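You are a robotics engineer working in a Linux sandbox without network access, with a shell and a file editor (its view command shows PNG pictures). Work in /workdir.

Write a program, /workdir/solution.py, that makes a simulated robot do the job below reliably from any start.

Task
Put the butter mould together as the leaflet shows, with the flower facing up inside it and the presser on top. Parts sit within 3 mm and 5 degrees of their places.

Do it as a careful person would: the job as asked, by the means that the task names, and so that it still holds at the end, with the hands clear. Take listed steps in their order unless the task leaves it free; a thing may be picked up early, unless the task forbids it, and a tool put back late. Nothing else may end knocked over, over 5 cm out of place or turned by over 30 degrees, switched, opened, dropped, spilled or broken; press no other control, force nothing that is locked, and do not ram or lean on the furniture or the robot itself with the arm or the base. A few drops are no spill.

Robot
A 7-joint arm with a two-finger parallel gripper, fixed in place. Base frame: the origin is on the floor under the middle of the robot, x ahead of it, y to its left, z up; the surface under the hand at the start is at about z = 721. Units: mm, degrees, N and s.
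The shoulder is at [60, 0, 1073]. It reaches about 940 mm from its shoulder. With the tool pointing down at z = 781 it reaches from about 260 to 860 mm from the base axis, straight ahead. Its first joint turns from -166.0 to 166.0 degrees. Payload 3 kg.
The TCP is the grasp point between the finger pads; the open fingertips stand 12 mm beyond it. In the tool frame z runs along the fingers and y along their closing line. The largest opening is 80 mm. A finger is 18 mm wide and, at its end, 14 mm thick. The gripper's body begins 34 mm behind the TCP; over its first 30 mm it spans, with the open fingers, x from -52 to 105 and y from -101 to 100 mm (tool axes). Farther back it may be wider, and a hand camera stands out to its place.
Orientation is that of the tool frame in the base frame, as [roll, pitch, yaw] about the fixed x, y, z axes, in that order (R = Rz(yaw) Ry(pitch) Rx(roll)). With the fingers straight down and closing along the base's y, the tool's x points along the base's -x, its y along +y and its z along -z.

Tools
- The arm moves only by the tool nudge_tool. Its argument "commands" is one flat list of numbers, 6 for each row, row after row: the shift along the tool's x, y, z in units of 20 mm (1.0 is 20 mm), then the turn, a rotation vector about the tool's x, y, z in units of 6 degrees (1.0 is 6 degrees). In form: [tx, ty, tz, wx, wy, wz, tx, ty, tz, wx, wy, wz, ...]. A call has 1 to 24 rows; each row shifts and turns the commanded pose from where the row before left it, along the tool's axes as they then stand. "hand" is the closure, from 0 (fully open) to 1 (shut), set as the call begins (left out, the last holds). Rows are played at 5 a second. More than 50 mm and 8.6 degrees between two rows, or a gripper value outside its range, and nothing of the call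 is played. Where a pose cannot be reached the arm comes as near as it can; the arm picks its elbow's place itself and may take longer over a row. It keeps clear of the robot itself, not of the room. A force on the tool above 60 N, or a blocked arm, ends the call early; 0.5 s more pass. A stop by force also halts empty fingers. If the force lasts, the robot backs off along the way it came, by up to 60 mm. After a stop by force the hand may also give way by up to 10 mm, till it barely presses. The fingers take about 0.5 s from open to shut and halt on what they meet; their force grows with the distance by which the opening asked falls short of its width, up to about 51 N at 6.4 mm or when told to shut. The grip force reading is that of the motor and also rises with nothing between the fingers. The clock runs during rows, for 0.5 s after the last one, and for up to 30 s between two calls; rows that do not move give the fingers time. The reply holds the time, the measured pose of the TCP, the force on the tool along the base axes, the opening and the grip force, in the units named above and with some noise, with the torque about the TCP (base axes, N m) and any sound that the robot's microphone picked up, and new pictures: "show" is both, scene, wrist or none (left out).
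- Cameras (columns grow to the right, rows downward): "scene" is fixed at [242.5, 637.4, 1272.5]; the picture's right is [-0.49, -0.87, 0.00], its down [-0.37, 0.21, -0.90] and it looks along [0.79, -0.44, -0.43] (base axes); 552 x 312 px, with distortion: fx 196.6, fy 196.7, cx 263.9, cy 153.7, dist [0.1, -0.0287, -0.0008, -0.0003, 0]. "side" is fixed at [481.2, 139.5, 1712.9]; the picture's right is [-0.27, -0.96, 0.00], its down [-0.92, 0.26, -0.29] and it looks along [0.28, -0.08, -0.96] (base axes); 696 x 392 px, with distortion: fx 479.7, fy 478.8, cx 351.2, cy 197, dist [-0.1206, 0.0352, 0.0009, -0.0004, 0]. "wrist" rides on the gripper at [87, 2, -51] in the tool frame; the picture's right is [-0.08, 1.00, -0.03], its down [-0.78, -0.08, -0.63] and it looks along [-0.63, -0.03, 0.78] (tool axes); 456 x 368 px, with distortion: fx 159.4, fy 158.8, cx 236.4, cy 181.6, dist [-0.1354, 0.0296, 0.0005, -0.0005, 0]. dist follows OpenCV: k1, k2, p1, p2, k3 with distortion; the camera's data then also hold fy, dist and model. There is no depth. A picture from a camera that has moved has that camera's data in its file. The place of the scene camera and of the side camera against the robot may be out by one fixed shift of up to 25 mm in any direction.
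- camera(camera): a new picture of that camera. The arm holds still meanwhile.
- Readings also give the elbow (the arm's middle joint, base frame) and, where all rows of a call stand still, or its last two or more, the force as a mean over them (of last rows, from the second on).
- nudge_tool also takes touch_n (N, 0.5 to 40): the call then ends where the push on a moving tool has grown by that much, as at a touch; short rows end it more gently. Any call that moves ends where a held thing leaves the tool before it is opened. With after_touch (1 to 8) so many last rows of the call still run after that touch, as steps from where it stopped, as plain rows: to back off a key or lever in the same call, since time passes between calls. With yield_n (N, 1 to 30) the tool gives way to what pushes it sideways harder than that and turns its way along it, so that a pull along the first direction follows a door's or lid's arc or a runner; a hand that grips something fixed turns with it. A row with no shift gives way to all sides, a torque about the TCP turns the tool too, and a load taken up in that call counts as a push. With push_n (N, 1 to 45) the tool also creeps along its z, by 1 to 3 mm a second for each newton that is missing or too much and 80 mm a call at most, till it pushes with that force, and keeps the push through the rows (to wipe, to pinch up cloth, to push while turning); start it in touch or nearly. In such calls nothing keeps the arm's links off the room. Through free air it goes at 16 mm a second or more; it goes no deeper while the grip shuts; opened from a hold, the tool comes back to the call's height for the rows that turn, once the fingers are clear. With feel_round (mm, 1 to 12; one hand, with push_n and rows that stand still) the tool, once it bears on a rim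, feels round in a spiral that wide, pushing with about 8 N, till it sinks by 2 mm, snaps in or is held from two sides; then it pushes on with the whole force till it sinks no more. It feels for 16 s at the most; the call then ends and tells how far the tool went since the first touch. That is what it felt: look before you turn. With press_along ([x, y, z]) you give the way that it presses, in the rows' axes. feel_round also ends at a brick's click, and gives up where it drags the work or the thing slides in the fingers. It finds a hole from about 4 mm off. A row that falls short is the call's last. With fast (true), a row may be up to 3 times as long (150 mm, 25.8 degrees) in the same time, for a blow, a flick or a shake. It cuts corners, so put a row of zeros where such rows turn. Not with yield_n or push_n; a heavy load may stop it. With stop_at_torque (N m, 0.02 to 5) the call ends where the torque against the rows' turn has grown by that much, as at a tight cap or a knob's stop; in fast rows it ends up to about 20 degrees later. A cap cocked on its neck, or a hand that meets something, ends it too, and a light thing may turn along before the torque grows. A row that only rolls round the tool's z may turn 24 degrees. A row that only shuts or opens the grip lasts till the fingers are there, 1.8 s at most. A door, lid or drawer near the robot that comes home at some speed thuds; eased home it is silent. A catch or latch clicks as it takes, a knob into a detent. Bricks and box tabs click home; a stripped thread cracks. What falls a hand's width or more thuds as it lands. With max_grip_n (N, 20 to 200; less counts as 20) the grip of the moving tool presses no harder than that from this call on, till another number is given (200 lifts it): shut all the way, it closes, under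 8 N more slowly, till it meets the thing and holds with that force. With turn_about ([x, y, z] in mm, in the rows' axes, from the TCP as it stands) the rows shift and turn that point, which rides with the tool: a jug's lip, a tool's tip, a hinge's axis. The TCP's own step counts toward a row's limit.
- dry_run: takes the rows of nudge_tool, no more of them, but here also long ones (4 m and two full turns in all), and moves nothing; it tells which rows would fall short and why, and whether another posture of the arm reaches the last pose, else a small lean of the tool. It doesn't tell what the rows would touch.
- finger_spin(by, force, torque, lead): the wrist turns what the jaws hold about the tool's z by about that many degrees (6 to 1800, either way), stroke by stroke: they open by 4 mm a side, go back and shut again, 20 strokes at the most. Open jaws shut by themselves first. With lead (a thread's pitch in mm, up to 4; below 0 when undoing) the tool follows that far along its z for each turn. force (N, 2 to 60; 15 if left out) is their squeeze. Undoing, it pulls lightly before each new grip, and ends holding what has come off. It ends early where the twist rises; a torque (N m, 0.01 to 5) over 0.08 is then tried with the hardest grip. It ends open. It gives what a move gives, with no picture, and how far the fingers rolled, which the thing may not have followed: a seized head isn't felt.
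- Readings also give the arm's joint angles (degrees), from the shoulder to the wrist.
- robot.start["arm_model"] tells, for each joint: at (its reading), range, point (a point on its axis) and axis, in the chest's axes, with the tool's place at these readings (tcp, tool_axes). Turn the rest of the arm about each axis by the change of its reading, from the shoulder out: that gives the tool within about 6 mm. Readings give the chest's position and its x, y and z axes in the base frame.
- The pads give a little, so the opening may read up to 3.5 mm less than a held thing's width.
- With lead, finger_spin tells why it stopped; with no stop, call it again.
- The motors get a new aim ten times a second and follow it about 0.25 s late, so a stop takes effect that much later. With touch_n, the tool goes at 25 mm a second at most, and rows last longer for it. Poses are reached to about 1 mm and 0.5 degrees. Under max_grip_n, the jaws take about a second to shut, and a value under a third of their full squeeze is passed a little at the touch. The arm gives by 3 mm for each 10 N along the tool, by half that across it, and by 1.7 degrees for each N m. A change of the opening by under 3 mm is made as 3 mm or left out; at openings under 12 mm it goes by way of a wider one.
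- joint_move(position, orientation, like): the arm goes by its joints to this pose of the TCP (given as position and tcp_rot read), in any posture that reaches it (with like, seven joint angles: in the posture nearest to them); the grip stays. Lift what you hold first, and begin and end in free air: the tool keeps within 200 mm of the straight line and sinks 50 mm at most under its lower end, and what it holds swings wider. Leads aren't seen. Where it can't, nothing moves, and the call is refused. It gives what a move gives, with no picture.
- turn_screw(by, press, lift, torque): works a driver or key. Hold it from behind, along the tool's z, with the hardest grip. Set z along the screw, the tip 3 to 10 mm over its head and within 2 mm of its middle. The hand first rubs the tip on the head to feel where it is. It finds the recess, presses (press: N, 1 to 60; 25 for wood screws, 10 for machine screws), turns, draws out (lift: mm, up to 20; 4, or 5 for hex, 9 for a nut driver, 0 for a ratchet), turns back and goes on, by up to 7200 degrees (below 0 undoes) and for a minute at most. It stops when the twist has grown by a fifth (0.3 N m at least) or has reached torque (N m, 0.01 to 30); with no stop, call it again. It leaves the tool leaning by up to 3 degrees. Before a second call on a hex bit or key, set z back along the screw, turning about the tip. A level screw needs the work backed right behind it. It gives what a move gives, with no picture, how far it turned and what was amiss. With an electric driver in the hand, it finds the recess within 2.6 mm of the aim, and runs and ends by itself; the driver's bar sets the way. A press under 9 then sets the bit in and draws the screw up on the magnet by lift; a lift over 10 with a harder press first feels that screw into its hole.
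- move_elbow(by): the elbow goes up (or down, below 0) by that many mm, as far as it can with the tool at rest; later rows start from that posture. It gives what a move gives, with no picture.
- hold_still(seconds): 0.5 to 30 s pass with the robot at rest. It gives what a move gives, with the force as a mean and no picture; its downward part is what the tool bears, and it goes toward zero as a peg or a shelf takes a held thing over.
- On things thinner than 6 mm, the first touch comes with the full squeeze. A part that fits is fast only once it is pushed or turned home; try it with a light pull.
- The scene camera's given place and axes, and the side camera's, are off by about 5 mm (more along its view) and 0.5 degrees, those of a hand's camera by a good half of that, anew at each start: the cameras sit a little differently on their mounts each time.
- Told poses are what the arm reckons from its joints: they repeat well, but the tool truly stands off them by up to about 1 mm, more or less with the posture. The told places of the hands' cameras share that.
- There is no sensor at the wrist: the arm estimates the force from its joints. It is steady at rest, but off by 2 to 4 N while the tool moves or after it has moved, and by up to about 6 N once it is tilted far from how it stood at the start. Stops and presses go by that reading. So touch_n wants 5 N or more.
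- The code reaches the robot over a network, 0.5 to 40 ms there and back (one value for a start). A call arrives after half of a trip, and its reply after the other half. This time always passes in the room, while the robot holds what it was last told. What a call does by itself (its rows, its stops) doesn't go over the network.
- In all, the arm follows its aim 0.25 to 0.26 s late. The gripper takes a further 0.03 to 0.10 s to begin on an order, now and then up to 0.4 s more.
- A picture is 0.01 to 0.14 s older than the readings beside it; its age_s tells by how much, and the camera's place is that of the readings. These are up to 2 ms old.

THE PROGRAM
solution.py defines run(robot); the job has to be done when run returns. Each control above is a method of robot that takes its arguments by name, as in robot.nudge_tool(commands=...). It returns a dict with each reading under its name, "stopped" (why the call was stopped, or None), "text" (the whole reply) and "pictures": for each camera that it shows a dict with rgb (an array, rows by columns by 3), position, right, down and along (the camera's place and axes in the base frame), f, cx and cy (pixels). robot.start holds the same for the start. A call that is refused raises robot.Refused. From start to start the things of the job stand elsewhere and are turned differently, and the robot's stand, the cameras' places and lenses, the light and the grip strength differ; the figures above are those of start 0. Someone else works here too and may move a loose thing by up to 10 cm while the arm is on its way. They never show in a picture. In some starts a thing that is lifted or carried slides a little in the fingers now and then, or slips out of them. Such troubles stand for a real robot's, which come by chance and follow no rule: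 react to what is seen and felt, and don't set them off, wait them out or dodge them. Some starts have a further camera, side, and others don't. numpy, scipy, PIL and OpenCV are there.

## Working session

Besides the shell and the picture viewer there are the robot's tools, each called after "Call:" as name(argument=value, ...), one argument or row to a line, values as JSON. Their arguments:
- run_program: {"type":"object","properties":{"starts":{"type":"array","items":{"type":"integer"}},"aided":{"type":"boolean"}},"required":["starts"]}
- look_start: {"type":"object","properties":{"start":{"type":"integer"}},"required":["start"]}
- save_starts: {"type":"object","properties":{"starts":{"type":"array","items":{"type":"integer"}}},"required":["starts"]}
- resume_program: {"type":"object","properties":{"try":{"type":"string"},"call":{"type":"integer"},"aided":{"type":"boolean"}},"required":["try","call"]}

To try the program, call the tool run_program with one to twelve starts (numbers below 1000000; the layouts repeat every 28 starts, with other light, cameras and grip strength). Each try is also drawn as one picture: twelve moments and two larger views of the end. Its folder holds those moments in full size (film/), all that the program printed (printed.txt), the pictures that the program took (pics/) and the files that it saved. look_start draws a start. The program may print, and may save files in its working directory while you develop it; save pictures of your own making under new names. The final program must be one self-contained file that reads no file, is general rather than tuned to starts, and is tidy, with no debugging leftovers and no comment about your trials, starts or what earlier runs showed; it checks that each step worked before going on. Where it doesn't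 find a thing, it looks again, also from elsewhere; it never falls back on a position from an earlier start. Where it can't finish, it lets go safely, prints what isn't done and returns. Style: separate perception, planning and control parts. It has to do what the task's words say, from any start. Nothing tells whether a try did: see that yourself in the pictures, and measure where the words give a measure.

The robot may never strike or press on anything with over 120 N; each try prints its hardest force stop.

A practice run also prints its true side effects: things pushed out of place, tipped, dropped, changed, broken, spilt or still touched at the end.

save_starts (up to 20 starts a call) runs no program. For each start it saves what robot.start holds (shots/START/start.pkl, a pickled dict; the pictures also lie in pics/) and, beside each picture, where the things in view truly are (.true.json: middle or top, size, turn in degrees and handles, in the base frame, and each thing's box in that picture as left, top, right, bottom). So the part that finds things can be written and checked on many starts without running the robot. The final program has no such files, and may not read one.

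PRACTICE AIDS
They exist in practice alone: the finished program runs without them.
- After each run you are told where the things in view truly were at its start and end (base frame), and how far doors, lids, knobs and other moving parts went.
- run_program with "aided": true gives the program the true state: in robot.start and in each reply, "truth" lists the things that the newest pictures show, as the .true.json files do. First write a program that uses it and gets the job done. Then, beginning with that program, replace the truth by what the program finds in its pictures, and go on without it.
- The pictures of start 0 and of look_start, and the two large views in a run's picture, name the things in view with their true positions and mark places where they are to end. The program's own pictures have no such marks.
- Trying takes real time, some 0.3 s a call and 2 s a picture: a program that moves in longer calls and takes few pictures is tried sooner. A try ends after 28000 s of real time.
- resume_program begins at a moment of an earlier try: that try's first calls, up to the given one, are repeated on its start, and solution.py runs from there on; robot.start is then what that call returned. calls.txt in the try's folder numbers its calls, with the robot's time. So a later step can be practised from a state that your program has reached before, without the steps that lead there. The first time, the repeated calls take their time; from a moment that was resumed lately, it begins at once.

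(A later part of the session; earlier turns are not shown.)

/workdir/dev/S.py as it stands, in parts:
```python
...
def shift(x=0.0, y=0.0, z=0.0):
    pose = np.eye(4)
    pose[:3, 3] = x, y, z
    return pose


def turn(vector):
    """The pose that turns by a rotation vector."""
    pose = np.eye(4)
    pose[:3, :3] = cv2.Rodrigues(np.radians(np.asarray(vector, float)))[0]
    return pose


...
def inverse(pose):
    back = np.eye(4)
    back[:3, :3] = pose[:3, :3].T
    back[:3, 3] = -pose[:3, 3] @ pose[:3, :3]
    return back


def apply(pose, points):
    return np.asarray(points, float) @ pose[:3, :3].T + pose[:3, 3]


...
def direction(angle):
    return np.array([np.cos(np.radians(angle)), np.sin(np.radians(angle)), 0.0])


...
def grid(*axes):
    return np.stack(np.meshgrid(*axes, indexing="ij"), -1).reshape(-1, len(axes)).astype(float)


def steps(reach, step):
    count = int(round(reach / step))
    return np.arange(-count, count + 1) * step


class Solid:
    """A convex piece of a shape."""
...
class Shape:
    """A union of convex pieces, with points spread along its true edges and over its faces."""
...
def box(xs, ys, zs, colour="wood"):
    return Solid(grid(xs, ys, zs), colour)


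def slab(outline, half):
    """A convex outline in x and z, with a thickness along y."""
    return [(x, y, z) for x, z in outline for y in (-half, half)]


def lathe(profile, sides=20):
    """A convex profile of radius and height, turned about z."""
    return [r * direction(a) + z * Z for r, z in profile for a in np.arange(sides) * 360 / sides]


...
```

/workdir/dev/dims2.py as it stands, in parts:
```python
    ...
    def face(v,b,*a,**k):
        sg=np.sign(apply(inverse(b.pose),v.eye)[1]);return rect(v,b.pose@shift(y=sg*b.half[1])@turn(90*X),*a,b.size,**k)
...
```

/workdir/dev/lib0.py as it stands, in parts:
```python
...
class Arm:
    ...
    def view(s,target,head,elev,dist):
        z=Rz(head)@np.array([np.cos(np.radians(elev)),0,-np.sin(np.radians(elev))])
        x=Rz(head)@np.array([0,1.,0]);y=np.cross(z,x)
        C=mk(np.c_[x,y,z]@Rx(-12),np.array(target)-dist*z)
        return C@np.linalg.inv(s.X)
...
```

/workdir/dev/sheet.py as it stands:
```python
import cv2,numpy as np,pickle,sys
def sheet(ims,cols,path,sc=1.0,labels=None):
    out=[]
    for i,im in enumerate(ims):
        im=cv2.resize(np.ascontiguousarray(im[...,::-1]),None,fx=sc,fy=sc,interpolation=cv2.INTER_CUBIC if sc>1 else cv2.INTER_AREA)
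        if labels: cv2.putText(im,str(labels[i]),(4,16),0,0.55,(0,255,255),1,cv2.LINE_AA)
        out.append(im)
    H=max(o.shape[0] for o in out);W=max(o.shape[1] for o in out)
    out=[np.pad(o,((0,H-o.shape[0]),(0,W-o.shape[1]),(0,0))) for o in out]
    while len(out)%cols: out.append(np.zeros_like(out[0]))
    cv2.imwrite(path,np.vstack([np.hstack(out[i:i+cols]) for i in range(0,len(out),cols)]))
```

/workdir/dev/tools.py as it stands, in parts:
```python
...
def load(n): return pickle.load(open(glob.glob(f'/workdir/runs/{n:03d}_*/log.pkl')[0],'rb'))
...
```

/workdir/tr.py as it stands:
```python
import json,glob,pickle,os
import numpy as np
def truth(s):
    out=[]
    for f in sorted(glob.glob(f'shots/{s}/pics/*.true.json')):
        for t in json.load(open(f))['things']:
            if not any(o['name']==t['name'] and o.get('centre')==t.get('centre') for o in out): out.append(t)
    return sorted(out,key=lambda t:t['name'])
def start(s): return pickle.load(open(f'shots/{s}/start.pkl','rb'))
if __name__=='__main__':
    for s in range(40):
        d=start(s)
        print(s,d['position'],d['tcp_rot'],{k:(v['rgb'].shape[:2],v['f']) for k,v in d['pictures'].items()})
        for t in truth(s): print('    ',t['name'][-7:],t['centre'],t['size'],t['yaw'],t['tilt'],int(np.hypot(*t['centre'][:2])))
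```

View /workdir/v/a.png

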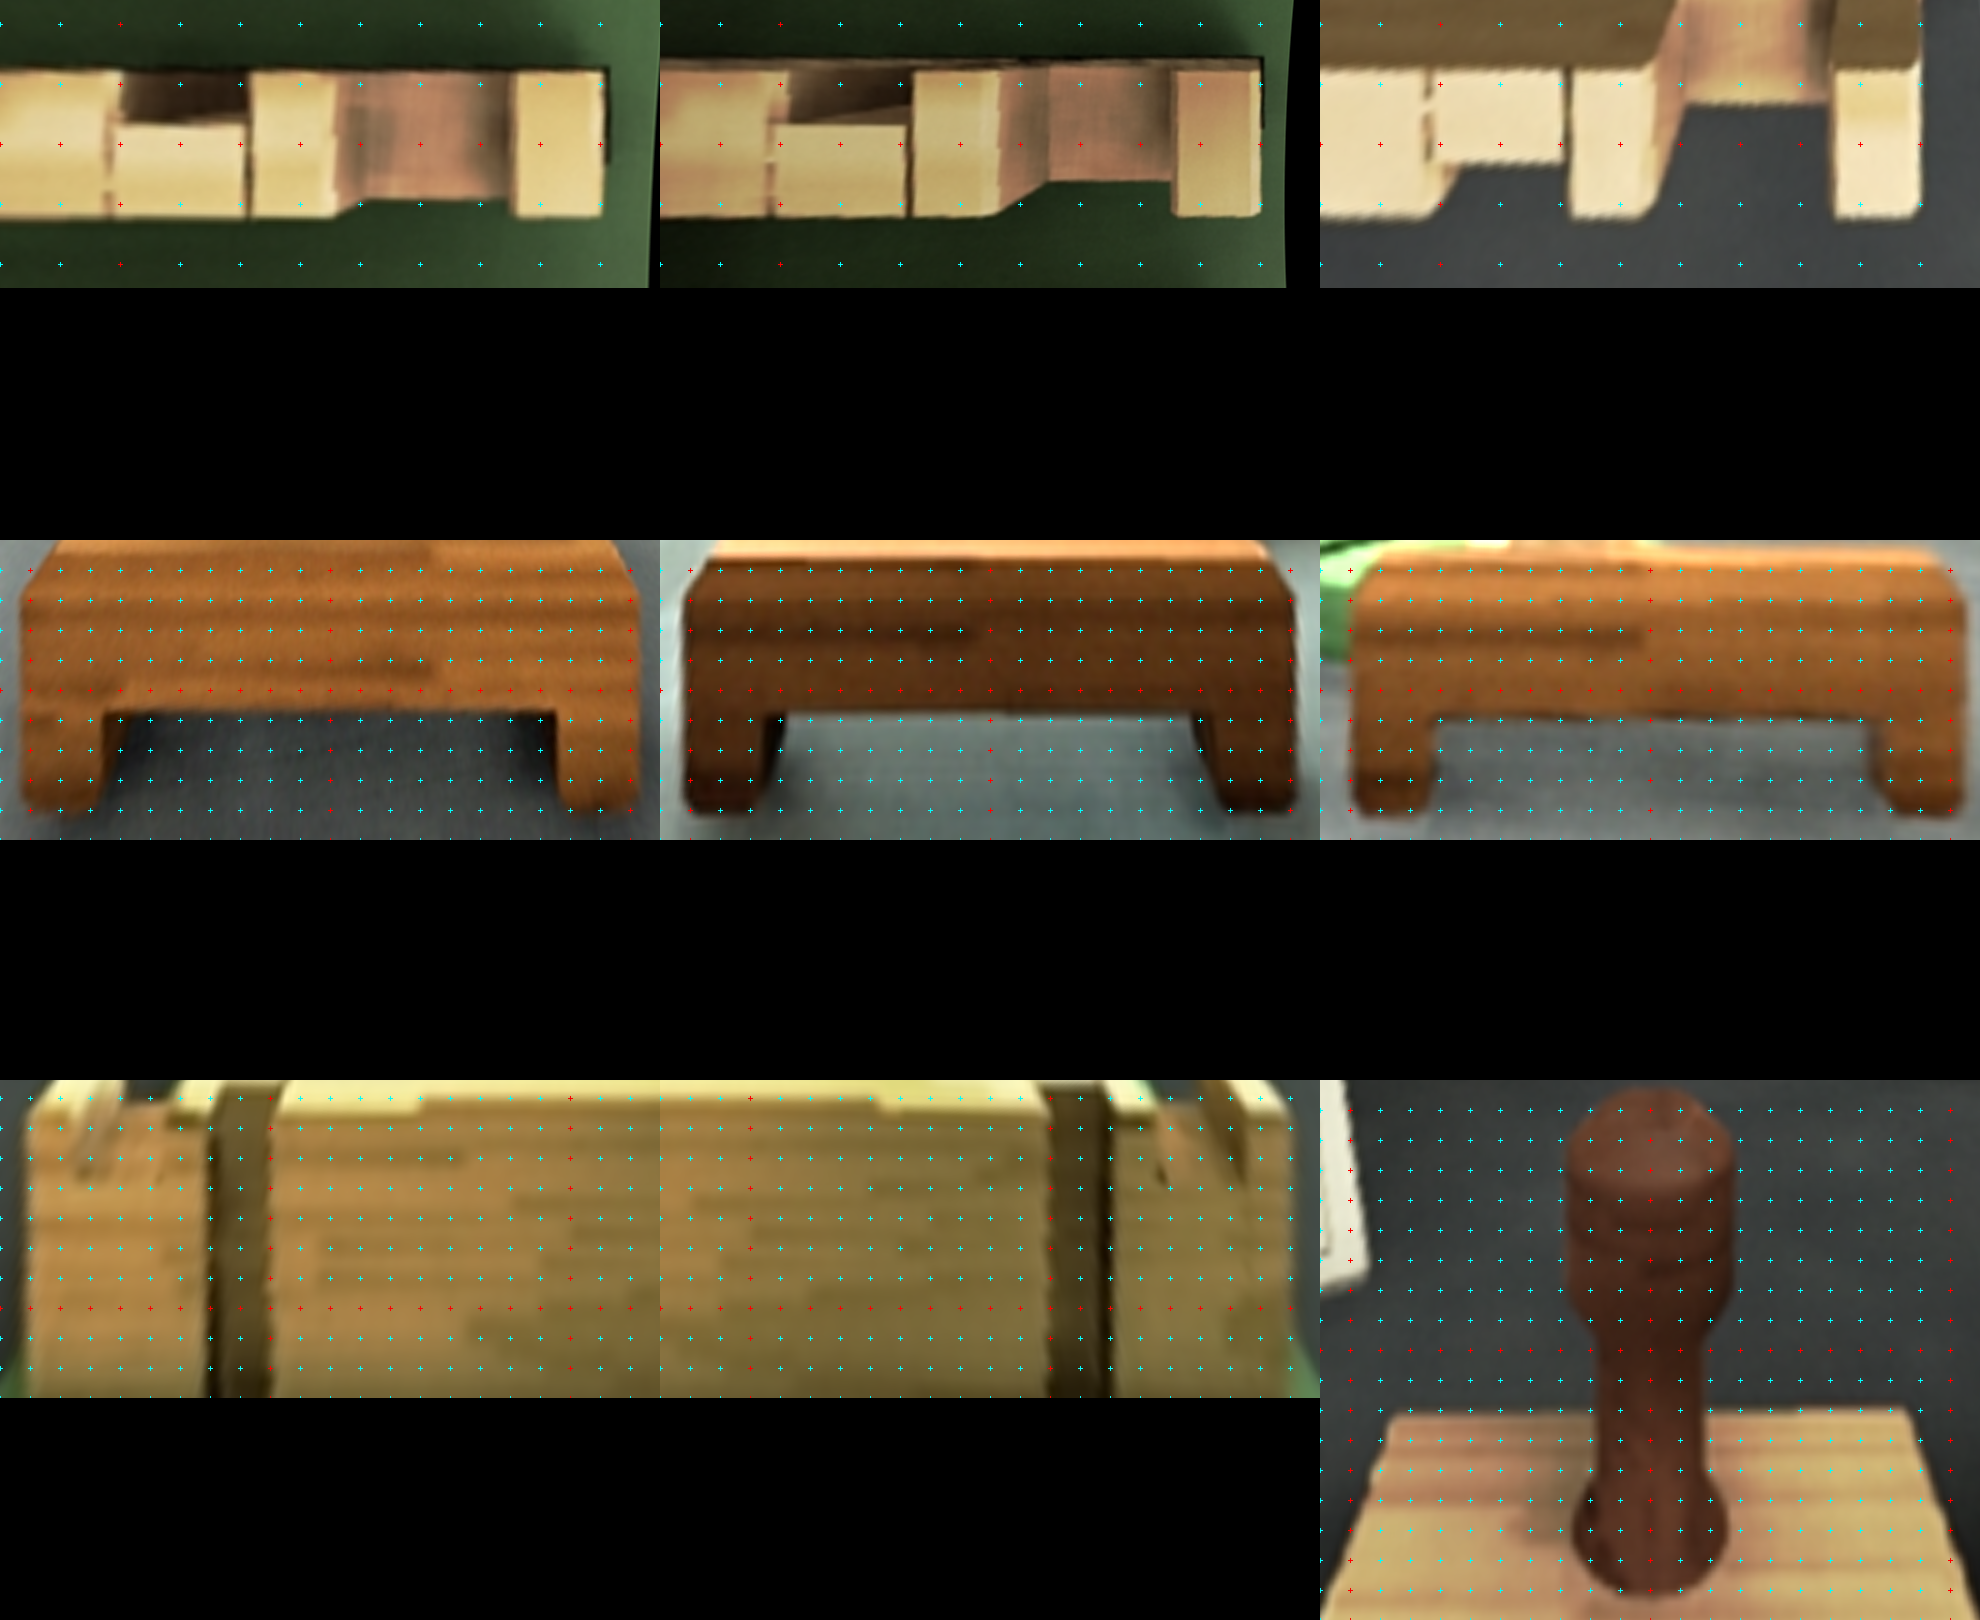

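```bash
cd /workdir && cat > /tmp/a.py <<'E'
import sys;sys.path.insert(0,'/workdir/dev')
from tools import *
for n in (3,4,5):
    A=load(n);print(n,[(i,r.get('tag')) for i,r in enumerate(A) if 'wrist' in (r.get('pictures') or {})])
A=load(4)
idx=[i for i,r in enumerate(A) if 'wrist' in (r.get('pictures') or {})]
sel=idx[:6]+idx[24:44:2]+idx[-8:]
sheet([A[i]['pictures']['wrist']['rgb'] for i in sel],6,'/workdir/v/b.png',0.62,[f"{i} {A[i].get('tag')}" for i in sel])
E
python3 /tmp/a.py
```

```text
3 [(0, None), (1, 'ov'), (2, 'ov'), (3, 'leaf'), (4, 'leaf'), (5, 'leaf'), (6, 'ov'), (7, 'board'), (8, 'board'), (9, 'board'), (10, 'board'), (11, 'board'), (12, 'ov'), (13, 'side'), (14, 'side'), (15, 'side'), (16, 'side'), (17, 'side'), (18, 'side'), (19, 'ov'), (20, 'yoke'), (21, 'yoke'), (22, 'yoke'), (23, 'yoke'), (24, 'yoke'), (25, 'yoke'), (26, 'ov'), (27, 'end'), (28, 'end'), (29, 'end'), (30, 'end'), (31, 'ov'), (32, 'presser'), (33, 'presser'), (34, 'presser'), (35, 'plate'), (36, 'plate')]
4 [(0, None), (1, 'ov'), (2, 'board'), (3, 'board'), (4, 'board'), (5, 'board'), (6, 'board'), (7, 'slot'), (8, 'slot'), (9, 'slot'), (10, 'slot'), (11, 'above'), (12, 'above'), (13, 'at'), (14, 'shut'), (15, 'lift'), (16, 'lift'), (17, 'carry'), (21, 'up'), (22, 'side'), (23, 'side'), (24, 'side'), (25, 'side'), (26, 'side'), (27, 'side'), (28, 'side'), (29, 'side'), (31, 'above'), (32, 'above'), (33, 'at'), (34, 'shut'), (35, 'lift'), (36, 'lift'), (37, 'carry'), (41, 'up'), (42, 'end'), (43, 'end'), (44, 'end'), (45, 'end'), (46, 'end'), (48, 'yoke'), (49, 'yoke'), (50, 'yoke'), (51, 'yoke'), (52, 'yoke'), (53, 'above'), (54, 'above'), (55, 'at'), (56, 'shut'), (57, 'lift'), (58, 'lift'), (59, 'carry'), (63, 'up'), (64, 'yoke'), (65, 'yoke'), (66, 'yoke'), (67, 'yoke'), (68, 'yoke'),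 (70, 'presser'), (71, 'presser'), (72, 'presser'), (73, 'presser'), (74, 'plate'), (75, 'plate'), (76, 'plate'), (77, 'plate'), (78, 'ov'), (79, 'leaf'), (80, 'leaf'), (81, 'leaf'), (82, 'leaf')]
5 [(0, None), (48, 'presser'), (49, 'presser'), (50, 'presser'), (51, 'presser'), (52, 'presser'), (53, 'plate'), (54, 'plate'), (55, 'plate'), (56, 'plate'), (57, 'ov'), (58, 'leaf'), (59, 'leaf'), (60, 'leaf'), (61, 'leaf')]
```

View /workdir/v/b.png

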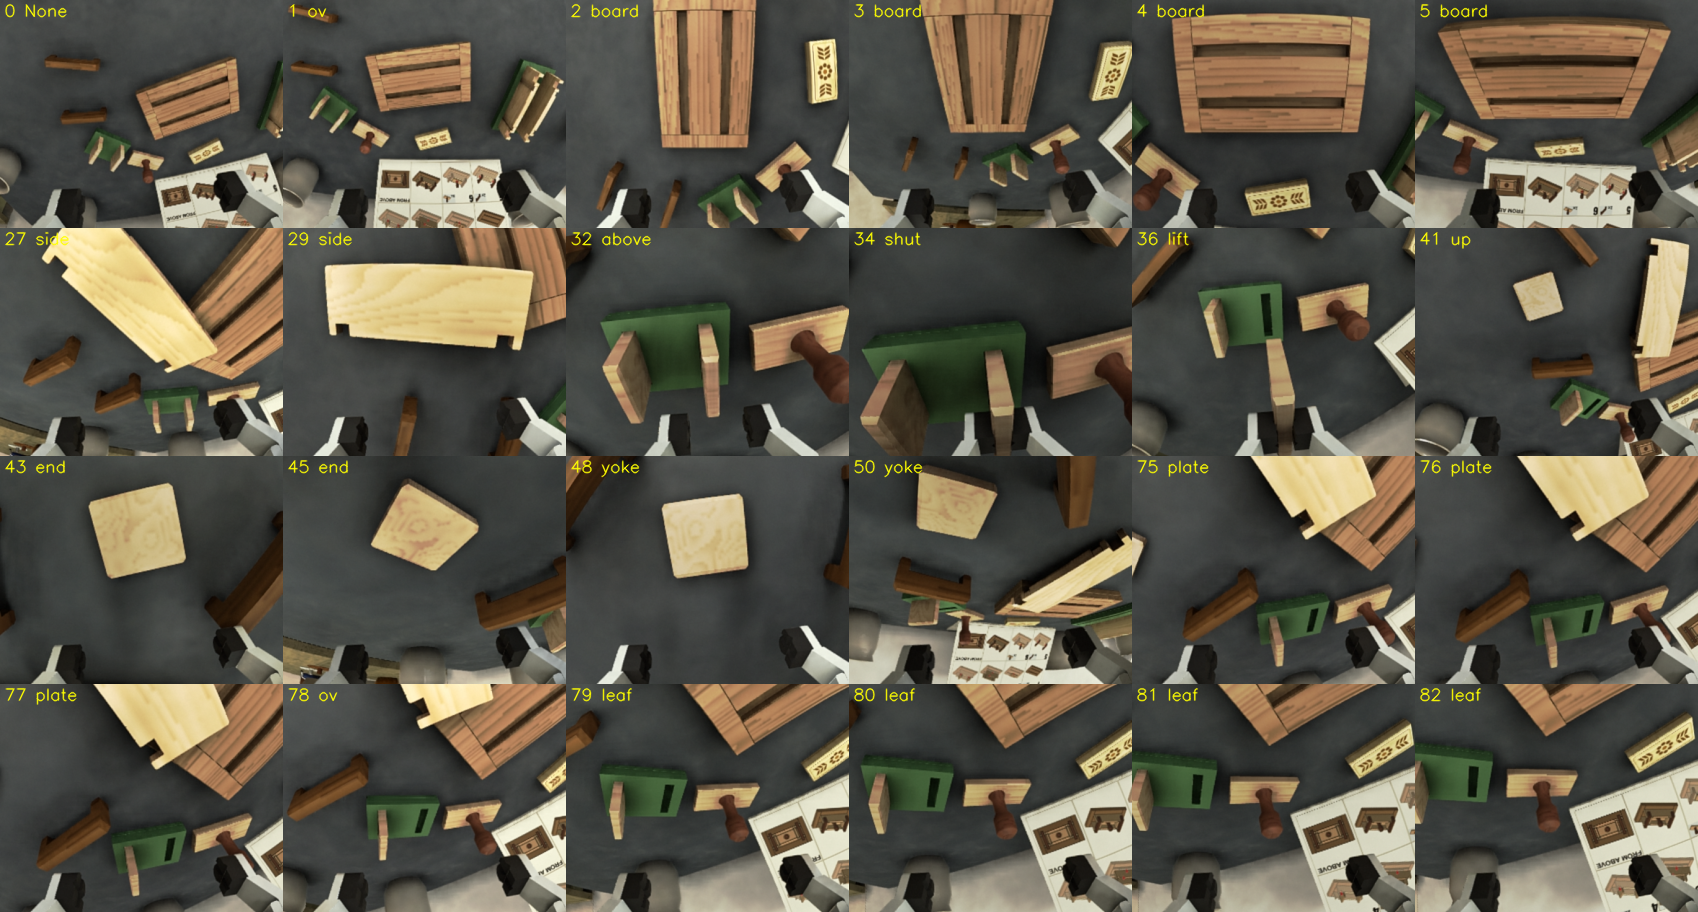

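```bash
cd /workdir && head -45 runs/005_start23/printed.txt | cut -c1-170; python3 - <<'E'
import pickle
d=pickle.load(open('shots/0/start.pkl','rb'))
print(d.keys());print(d['arm_model'])
from tr import *
for s in range(0,28,2):
    d=start(s);print(s,d['position'],d['tcp_rot'],d['joint angles'],d['chest position'],d['pictures']['wrist']['rgb'].shape,d['pictures']['wrist']['f'])
E
```

```text
arrive [ 0.4   0.2   0.1  -0.01  0.32 -0.  ]
 still [-0.1  -0.1  -0.1   0.06  0.13 -0.2 ]
  fix [ 0.   -0.1  -0.1   0.06  0.13  0.4 ] cmd [-0.1  -0.2  -0.2   0.12  0.26  0.2 ]
  fix [-0.1  -0.1  -0.1  -0.34 -0.23 -0.2 ] cmd [-0.2  -0.3  -0.3  -0.22  0.03 -0.  ]
  fix [ 0.1   0.4  -0.2   0.06  0.13 -0.1 ] cmd [-0.1   0.1  -0.5  -0.16  0.15 -0.1 ]
  fix [ 0.1   0.4  -0.1   0.06  0.13 -0.2 ] cmd [ 0.    0.5  -0.6  -0.1   0.28 -0.3 ]
  fix [ 0.1   0.3   0.1   0.42 -0.27  0.3 ] cmd [ 0.1   0.8  -0.5   0.32  0.01  0.  ]
  down 3 {} [ 0.1   0.1   0.    0.42 -0.27  0.3 ] [0.3, -0.3, -0.2] 7.1
  down 3 {} [ 0.    0.5   0.6   0.42 -0.27  0.3 ] [0.3, -0.2, -0.8] 8.0
  down 10 {} [-0.2   0.1   0.5   0.42 -0.27  0.3 ] [1.2, -0.3, -0.5] 9.5
  down 10 {'touch_n': 6} [-0.3   0.    0.2   0.42 -0.27  0.3 ] [2.0, -1.6, -0.8] 11.0
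  down 3 {'touch_n': 6} [-0.2  -0.1   0.5   0.42 -0.27  0.3 ] [1.2, -1.6, -0.8] 12.1
  down 15 {} [-0.1  -0.1   0.    0.42 -0.27  0.3 ] [1.3, -0.6, 0.6] 13.2
arrive [-0.1   0.7  -0.6  -0.2   0.03  0.2 ]
 still [ 0.1   0.1  -0.4  -0.23 -0.16 -0.1 ]
  fix [ 0.    0.2  -0.5   0.15  0.28 -0.1 ] cmd [ 0.1   0.3  -0.9  -0.08  0.12 -0.2 ]
  fix [ 0.    0.6   0.2  -0.23 -0.16  0.4 ] cmd [ 0.1   0.9  -0.7  -0.31 -0.05  0.2 ]
  fix [ 0.2  -0.1   0.5   0.27  0.36 -0.3 ] cmd [ 0.3   0.8  -0.2  -0.04  0.31 -0.1 ]
  fix [ 0.   -0.4   0.    0.23 -0.45  0.2 ] cmd [ 0.3   0.4  -0.2   0.18 -0.13  0.1 ]
  fix [-0.1  -0.2  -0.4  -0.1   0.02  0.2 ] cmd [ 0.2   0.2  -0.6   0.08 -0.12  0.3 ]
  down 3 {} [ 0.1  -0.2  -0.2  -0.1   0.02  0.2 ] [0.5, -0.8, 0.0] 20.9
  down 3 {} [ 0.2  -0.2   0.4  -0.1   0.02  0.2 ] [0.6, -0.8, 0.4] 21.8
  down 10 {} [ 0.1   0.   -0.3  -0.1   0.02  0.2 ] [0.1, -0.2, -0.4] 23.3
  down 10 {'touch_n': 6} [ 0.4   0.1  -0.4  -0.1   0.02  0.2 ] [-0.4, 0.3, -0.2] 24.8
  down 3 {'touch_n': 6} [-0.2  -0.5  -0.6  -0.1   0.02  0.2 ] [0.7, 0.7, 1.9] 25.9
  down 15 {} [ 0.   -0.4  -0.1  -0.1   0.02  0.2 ] [1.4, -0.5, -0.5] 27.0
arrive [ 0.2   0.1  -0.1   0.26 -0.15 -0.2 ]
 still [ 0.3   0.2  -0.3   0.31 -0.06  0.1 ]
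  fix [-0.9   0.3  -0.3  -0.41 -0.11  0.1 ] cmd [-0.6   0.5  -0.6  -0.1  -0.17  0.2 ]
  fix [ 0.7   0.1  -0.5  -0.07  0.27  0.  ] cmd [ 0.1   0.6  -1.1  -0.17  0.1   0.2 ]
  fix [-0.2  -0.4   0.5   0.31 -0.06 -0.4 ] cmd [-0.1   0.2  -0.6   0.14  0.03 -0.2 ]
  fix [-0.2  -0.3   0.5   0.31 -0.06  0.1 ] cmd [-0.3  -0.1  -0.1   0.45 -0.03 -0.1 ]
  fix [ 0.6   0.3  -0.5  -0.41 -0.11  0.1 ] cmd [ 0.3   0.2  -0.6   0.04 -0.14 -0.  ]
  down 3 {} [ 0.1   1.   -1.   -0.41 -0.11  0.1 ] [0.2, -1.4, -0.9] 35.8
  down 3 {} [ 0.6   0.2  -1.   -0.41 -0.11  0.1 ] [0.5, -1.9, -0.5] 36.7
  down 10 {} [ 0.1   1.   -0.5  -0.41 -0.11  0.1 ] [1.7, -0.5, 0.7] 38.2
  down 10 {'touch_n': 6} [ 0.2   0.7  -0.6  -0.41 -0.11  0.1 ] [0.0, -0.2, -0.3] 39.8
  down 3 {'touch_n': 6} [ 0.2   0.9  -1.   -0.41 -0.11  0.1 ] [0.3, 0.6, -1.0] 40.9
  down 15 {} [ 0.1   0.   -0.4  -0.41 -0.11  0.1 ] [-0.1, -1.1, 0.1] 42.0
[ 0.2  -0.4  -0.1   0.13 -0.18  0.1 ]
time: 48.7
position: [470.5, 230.3, 731.3]
tcp_rot: [179.9, 0.2, -169.9]
ft_force: [0.3, -0.2, 0.2]
wrist_torque: [0.0, 0.01, 0.05]
dict_keys(['stopped', 'text', 'time', 'position', 'tcp_rot', 'ft_force', 'wrist_torque', 'finger_gap', 'gripper_force', 'joint angles', 'elbow', 'chest position', 'chest axes', 'pictures', 'arm_model'])
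{'at': [1.42, -23.05, -33.53, 152.3, -16.81, 48.54, -18.59], 'range': [[-164.0, 164.0], [-99.0, 99.0], [-164.0, 164.0], [6.0, 174.0], [-164.0, 164.0], [-33.0, 179.0], [-209.0, 119.0]], 'point': [[60.0, 0.0, 0.0], [60.0, 0.0, 0.0], [-63.7, -3.1, 290.8], [0.7, -47.0, 317.7], [315.1, -178.2, 122.2], [315.1, -178.2, 122.2], [398.4, -206.3, 15.1]], 'axis': [[0.0, 0.0, 1.0], [-0.0248, 0.9997, 0.0], [-0.3914, -0.0097, 0.9202], [0.4874, 0.846, 0.2163], [0.7093, -0.2392, -0.663], [0.3193, 0.9477, -0.0003], [-0.0012, 0.0001, -1.0]], 'slides': [False, False, False, False, False, False, False], 'tcp': [398.2, -206.3, -84.9], 'tool_axes': [[-1.0, 0.0006, 0.0012], [0.0006, 1.0, 0.0001], [-0.0012, 0.0001, -1.0]]}
0 [398.2, -206.3, 988.1] [180.0, -0.1, 180.0] [1.4, -23.1, -33.5, 152.3, -16.8, 48.5, -18.6] [-0.0, 0.2, 1072.7] (368, 456, 3) 159.4
2 [384.0, -155.2, 1041.7] [180.0, 0.0, 179.9] [-24.3, -32.0, -1.2, 154.4, -0.8, 57.6, -24.9] [-0.2, -0.0, 1072.8] (368, 456, 3) 157.9
4 [398.0, 131.5, 988.5] [180.0, 0.0, -180.0] [20.5, -26.0, 0.8, 158.4, 0.5, 47.7, 20.9] [-0.1, 0.1, 1073.1] (368, 456, 3) 174.4
6 [459.1, -127.3, 1063.8] [180.0, 0.0, 179.9] [-12.5, -22.0, -4.9, 142.7, -2.1, 59.1, -15.9] [-0.0, -0.1, 1073.1] (368, 456, 3) 171.0
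8 [447.4, 152.0, 1020.8] [-179.9, 0.0, 180.0] [21.0, -19.1, 0.5, 147.0, 0.1, 52.1, 21.4] [0.0, 0.0, 1073.0] (368, 456, 3) 159.0
10 [437.3, 349.6, 966.6] [180.0, 0.1, 179.9] [42.7, 2.4, 0.1, 132.4, -0.1, 45.2, 43.0] [0.2, 0.2, 1073.2] (368, 456, 3) 156.8
12 [456.3, 59.6, 1047.6] [180.0, 0.0, -179.9] [8.0, -24.2, 0.5, 147.2, 0.3, 56.9, 8.3] [-0.0, 0.1, 1073.0] (368, 456, 3) 166.9
14 [328.1, 402.7, 1058.2] [180.0, -0.1, 179.9] [55.7, -10.0, 0.6, 131.9, 0.2, 58.1, 56.3] [0.2, 0.2, 1073.0] (368, 456, 3) 215.3
16 [422.5, 238.5, 1027.4] [180.0, 0.0, 180.0] [33.4, -16.5, -0.1, 143.4, 0.0, 53.0, 33.4] [-0.0, 0.1, 1073.0] (368, 456, 3) 180.0
18 [518.7, -102.4, 1018.1] [180.0, 0.0, -180.0] [17.3, -10.9, -29.4, 137.7, -6.7, 52.0, -7.5] [-0.0, -0.0, 1073.0] (368, 456, 3) 179.4
20 [354.2, 331.5, 1041.1] [-180.0, 0.0, -180.0] [52.4, -15.9, -3.9, 140.7, -1.3, 55.1, 49.5] [-0.1, 0.0, 1072.8] (368, 456, 3) 176.8
22 [468.4, 126.6, 988.9] [180.0, 0.0, 180.0] [17.0, -14.0, 0.2, 147.4, 0.1, 46.6, 17.2] [-0.0, -0.0, 1072.9] (368, 456, 3) 160.0
24 [428.3, -65.2, 960.9] [-180.0, 0.0, 180.0] [-4.6, -20.4, -5.9, 158.3, -3.0, 42.0, -7.9] [-0.0, -0.1, 1073.1] (368, 456, 3) 171.1
26 [451.1, -1.7, 1038.8] [-180.0, 0.0, 179.9] [0.2, -25.3, -0.4, 149.6, -0.2, 55.7, 0.0] [-0.1, -0.1, 1073.2] (368, 456, 3) 172.2
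```

```bash
cd /workdir && python3 - <<'E'
import pickle,glob
A=pickle.load(open('runs/005_start23/log.pkl','rb'))
print(set(t['name'] for r in A for t in r.get('truth',[])))
print(A[0]['truth'][0]); print([ (i,len(r.get('truth',[]))) for i,r in enumerate(A)][:60:4])
print(A[50].keys(), A[50]['pictures']['wrist'].keys())
for r in A:
    if r.get('stopped'): print(r['stopped'])
E
cat runs/005_start23/calls.txt | head -5; python3 - <<'E'
import sys;sys.path.insert(0,'/workdir/dev')
from tools import *
A=load(5)
ims=[r['pictures']['side']['rgb'] for r in A[-6:] if 'side' in (r.get('pictures') or {})]
sheet(ims,3,'/workdir/v/a.png',0.8)
E
```

```text
{'butter mould leaflet', 'long drying stand', 'stoneware butter crock', 'short drying stand', 'mould yoke', 'mould end', 'butter presser', 'flower plate', 'mould side', 'mould board'}
{'name': 'mould board', 'centre': [545.0, 344.0, 730.0], 'size': [229.0, 139.0, 22.0], 'yaw': 107.0, 'tilt': 0, 'foot_top_z': [719.0, 741.0]}
[(0, 10), (4, 14), (8, 14), (12, 14), (16, 13), (20, 13), (24, 13), (28, 12), (32, 12), (36, 12), (40, 12), (44, 11), (48, 13), (52, 13), (56, 13)]
dict_keys(['stopped', 'text', 'time', 'position', 'tcp_rot', 'ft_force', 'mean force', 'wrist_torque', 'finger_gap', 'gripper_force', 'joint angles', 'elbow', "joints allow a turn about the tool's z of", 'chest position', 'chest axes', 'truth', 'pictures', 'tag']) dict_keys(['position', 'right', 'down', 'along', 'f', 'cx', 'cy', 'fy', 'dist', 'model', 'age_s', 'rgb'])
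stopped in row 14: the force on the tool changed by as much as was asked; the commanded pose now lies on the row's line, as far along as the tool got
stopped in row 4: the force on the tool changed by as much as was asked; the commanded pose now lies on the row's line, as far along as the tool got
1 1.5 s nudge_tool
2 2.6 s nudge_tool
3 3.3 s nudge_tool
4 4.0 s nudge_tool
5 4.8 s nudge_tool
```

View /workdir/v/a.png

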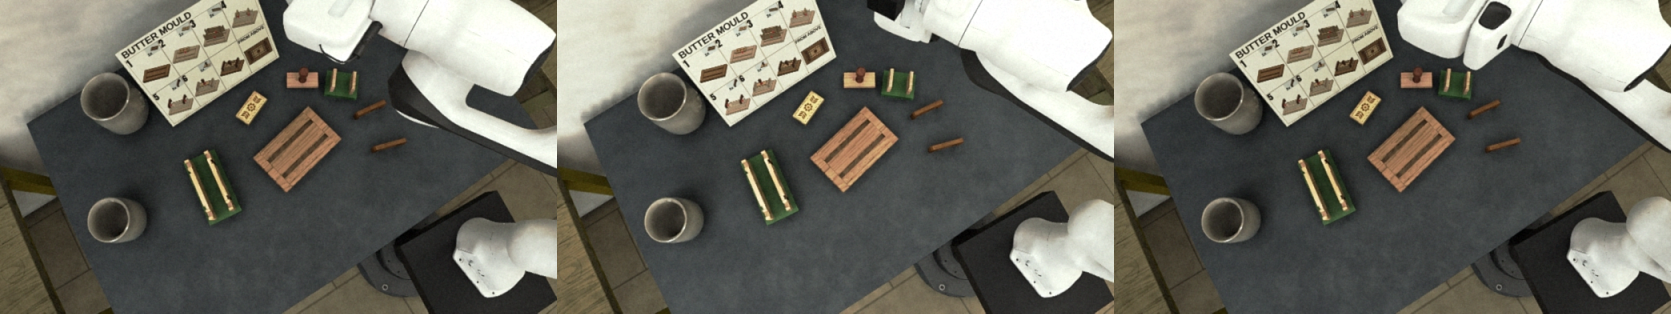

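```bash
cd /workdir && python3 - <<'E'
import pickle
for n in ('003_start0','005_start23'):
    A=pickle.load(open(f'runs/{n}/log.pkl','rb'));seen=set()
    for r in A:
        for t in r.get('truth',[]):
            if ('leaf' in t['name'] or 'crock' in t['name']) and str(t) not in seen: seen.add(str(t));print(t)
E
cat > src/10_kit.py <<'E'
# ======================================================================================
# The kit and the hand. A part's frame lies in its middle, x along it and z up. All of the
# kit shares one size factor, which is measured.
# ======================================================================================

def slotted_shape(length, width, height, slot_length, slot_y, slot_width, depth, colour):
    """A block with two slots along it."""
    x, y, top = length / 2, width / 2, height / 2
    inner, outer, end, upper = slot_y - slot_width / 2, slot_y + slot_width / 2, slot_length / 2, (top - depth, top)
    solids = [box((-x, x), (-y, y), (-top, top - depth), colour), box((-end, end), (-inner, inner), upper, colour)]
    for s in (-1, 1):
        solids += [box((-end, end), (s * outer, s * y), upper, colour), box((s * end, s * x), (-y, y), upper, colour)]
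    return Shape(solids, 8.0)


def side_shape():
    """A board with a notch near each end, and two upright grooves in its +y face."""
    solids = [box((-49.5, 49.5), (-6, 6), (-33, 33))]
    for s in (-1, 1):
        solids += [box((s * 49.5, s * 60.6), (-6, 1.5), (-33, 33)), box((s * 60.6, s * 67.3), (-6, 6), (-33, 33)),
                   box((s * 67.3, s * 82.6), (-6, 6), (-33, 21)), box((s * 82.6, s * 90), (-6, 6), (-33, 33))]
    return Shape(solids)


def end_shape():
    outline = [(a * x, b * z) for a in (-1, 1) for b in (-1, 1) for x, z in ((29, 26.2), (27.2, 28))]
    return Shape([Solid(slab(outline, 5))])


def yoke_shape():
    bar = [(s * x, z) for s in (-1, 1) for x, z in ((51, -4), (51, 16), (46, 21))]
    leg = [(37.6, -4), (51, -4), (51, -18.5), (48.5, -21), (39.3, -21), (37.6, -15)]
    return Shape([Solid(slab(o, 6.8), "brown") for o in (bar, leg, [(-x, z) for x, z in leg])], 5.0)


def presser_shape():
    return Shape([box((-48.8, 48.8), (-23.6, 23.6), (-41, -28)),
                  Solid(lathe([(9, -28), (9, 8)]), "brown"),
                  Solid(lathe([(9, 8), (13.8, 12), (13.8, 34), (8, 41)]), "brown")])


SHAPES = {
    "board": slotted_shape(228.6, 138.9, 22, 182.5, 31, 14.5, 10, "wood"),
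    "long stand": slotted_shape(200, 100, 18, 181.6, 30, 13, 12, "green"),
    "short stand": slotted_shape(80, 100, 18, 59.6, 30, 11.1, 12, "green"),
    "leaflet": Shape([box((-200, 200), (-1, 1), (-156, 156), "paper")], 20.0),
    "plate": Shape([box((-48.8, 48.8), (-23.7, 23.7), (-8, 7.2))]),
    "side": side_shape(),
    "end": end_shape(),
    "yoke": yoke_shape(),
    "presser": presser_shape(),
}

ORDER = ("plate", "side", "side", "end", "end", "yoke", "yoke", "presser")
HALF_TURN = turn(180 * Z)
STANDS = {"side": "long stand", "end": "short stand"}
STAND_SLOT_Y, STAND_SLOT_FLOOR, STAND_SLOT_DEPTH = 30.0, -3.0, 12.0

# A part's place in the board's frame; its twin's place is half a turn round the board.
SEATS = {
    "plate": shift(z=19),
    "side": shift(0, -31, 34),
    "end": shift(55, 0, 39) @ turn(90 * Z),
    "yoke": shift(75, 0, 59) @ turn(90 * Z),
    "presser": shift(z=68),
}
# How far above its place a part begins to go in.
ENTRIES = {"plate": 0.0, "side": 10.0, "end": 56.0, "yoke": 17.0, "presser": 40.0}

# Where the fingers can take a part: the closing line, the width there, and the points between the pads.
HOLDS = {
    "plate": [(Y, 48, grid(steps(39, 13), [0], [0])), (Z, 16, grid([-36, 0, 36], [-12, 0, 12], [0]))],
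    "side": [(Y, 12, grid(steps(38, 19), [0], [-19, 19])), (Y, 12, grid([-76, 76], [0], [-20, 10])),
             (Z, 66, grid([-55, -30, 0, 30, 55], [0], [0]))],
    "end": [(Y, 10, grid([-16, 0, 16], [0], [-15, 0, 15])), (X, 58, grid([0], [0], [-17, 0, 17])),
            (Z, 56, grid([-17, 0, 17], [0], [0]))],
    "yoke": [(Y, 14, grid(steps(42, 14), [0], [9])), (Y, 14, grid([-44, 44], [0], [-9])),
             (Z, 25, grid([-25, 0, 25], [0], [8.5])), (Z, 42, grid([-43, 43], [0], [0]))],
    "presser": [(direction(a), 27.6, grid([0], [0], [24])) for a in range(0, 180, 15)],
}

FINGERTIP, WIDEST_GAP = 12.0, 80.0
PALM = box((-36, 36), (-104, 104), (-110, -34))
DOWN = turn(180 * Y)


def finger_solids(gap):
    """The two fingers in the tool frame."""
    tip = [(x, y, z) for x in (-9, 9) for y, z in ((0, FINGERTIP), (14, FINGERTIP), (0, -8), (16, -8))]
    root = [(x, y, z) for x in (-11, 11) for y, z in ((0, -8), (16, -8), (0, -36), (28, -26), (28, -36))]
    return [Solid([(x, s * (y + gap / 2), z) for x, y, z in piece]) for s in (-1, 1) for piece in (tip, root)]


def hand_solids(camera):
    """What follows behind the fingers in the tool frame: the palm, the camera on its bracket, and the wrist."""
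    x, y, _ = camera
    return [box((-33, 33), (-102, 102), (-105, -34)), box((-52, x + 20), (y - 25, y + 25), (-105, -34)),
            Solid(lathe([(60, -105), (60, -290)], 12))]


class Body:
    """A thing on the table. Its pose is in the base frame, or in the tool frame while it is held."""

    def __init__(self, kind, pose, size):
        self.kind, self.shape, self.pose, self.size = kind, SHAPES[kind], pose, size
        self.held = False

    def at(self, pose):
        return Body(self.kind, pose, self.size)

    def pose_in(self, view):
        return view.tool @ self.pose if self.held else self.pose

    @property
    def middle(self):
        return self.pose[:3, 3]

    @property
    def half(self):
        return -self.shape.low * self.size

    def corners(self):
        return apply(self.pose, self.shape.corners * self.size)

    def cloud(self):
        """Points all over its surface."""
        return apply(self.pose, np.vstack([self.shape.points[::2], self.shape.skin]) * self.size)

    def distance(self, points):
        return self.shape.distance(apply(inverse(self.pose), points) / self.size) * self.size

E
cat > /tmp/a.py <<'E'
import sys;sys.path.insert(0,'/workdir/dev')
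from tools import *
A=load(4)
sel=[13,15,16,17,35,37,55,58,59]
sheet([A[i]['pictures']['wrist']['rgb'] for i in sel],3,'/workdir/v/b.png',1.15,[f"{i} {A[i].get('tag')} {A[i]['finger_gap']}" for i in sel])
E
python3 /tmp/a.py
```

```text
{'name': 'butter mould leaflet', 'centre': [1042.0, 40.0, 850.0], 'size': [409.0, 188.0, 258.0], 'yaw': -87.0, 'tilt': 0, 'foot_top_z': [721.0, 979.0]}
{'name': 'stoneware butter crock', 'centre': [1022.0, -289.0, 789.0], 'size': [132.0, 126.0, 136.0], 'yaw': -28.0, 'tilt': 0, 'foot_top_z': [721.0, 857.0]}
{'name': 'stoneware butter crock', 'centre': [1012.0, 473.0, 802.0], 'size': [142.0, 135.0, 162.0], 'yaw': -134.0, 'tilt': 0, 'foot_top_z': [721.0, 883.0]}
{'name': 'stoneware butter crock', 'centre': [708.0, 605.0, 789.0], 'size': [132.0, 126.0, 136.0], 'yaw': -86.0, 'tilt': 0, 'foot_top_z': [721.0, 857.0]}
{'name': 'stoneware butter crock', 'centre': [767.0, -466.0, 771.0], 'size': [108.0, 103.0, 100.0], 'yaw': -130.0, 'tilt': 0, 'foot_top_z': [721.0, 821.0]}
{'name': 'butter mould leaflet', 'centre': [898.0, 468.0, 845.0], 'size': [397.0, 182.0, 251.0], 'yaw': -81.0, 'tilt': 0, 'foot_top_z': [719.0, 970.0]}
{'name': 'stoneware butter crock', 'centre': [687.0, -184.0, 767.0], 'size': [104.0, 99.0, 97.0], 'yaw': -47.0, 'tilt': 0, 'foot_top_z': [719.0, 816.0]}
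{'name': 'stoneware butter crock', 'centre': [939.0, -14.0, 787.0], 'size': [121.0, 115.0, 137.0], 'yaw': -132.0, 'tilt': 0, 'foot_top_z': [719.0, 856.0]}
{'name': 'stoneware butter crock', 'centre': [879.0, 759.0, 801.0], 'size': [145.0, 138.0, 164.0], 'yaw': -143.0, 'tilt': 0, 'foot_top_z': [719.0, 884.0]}
```

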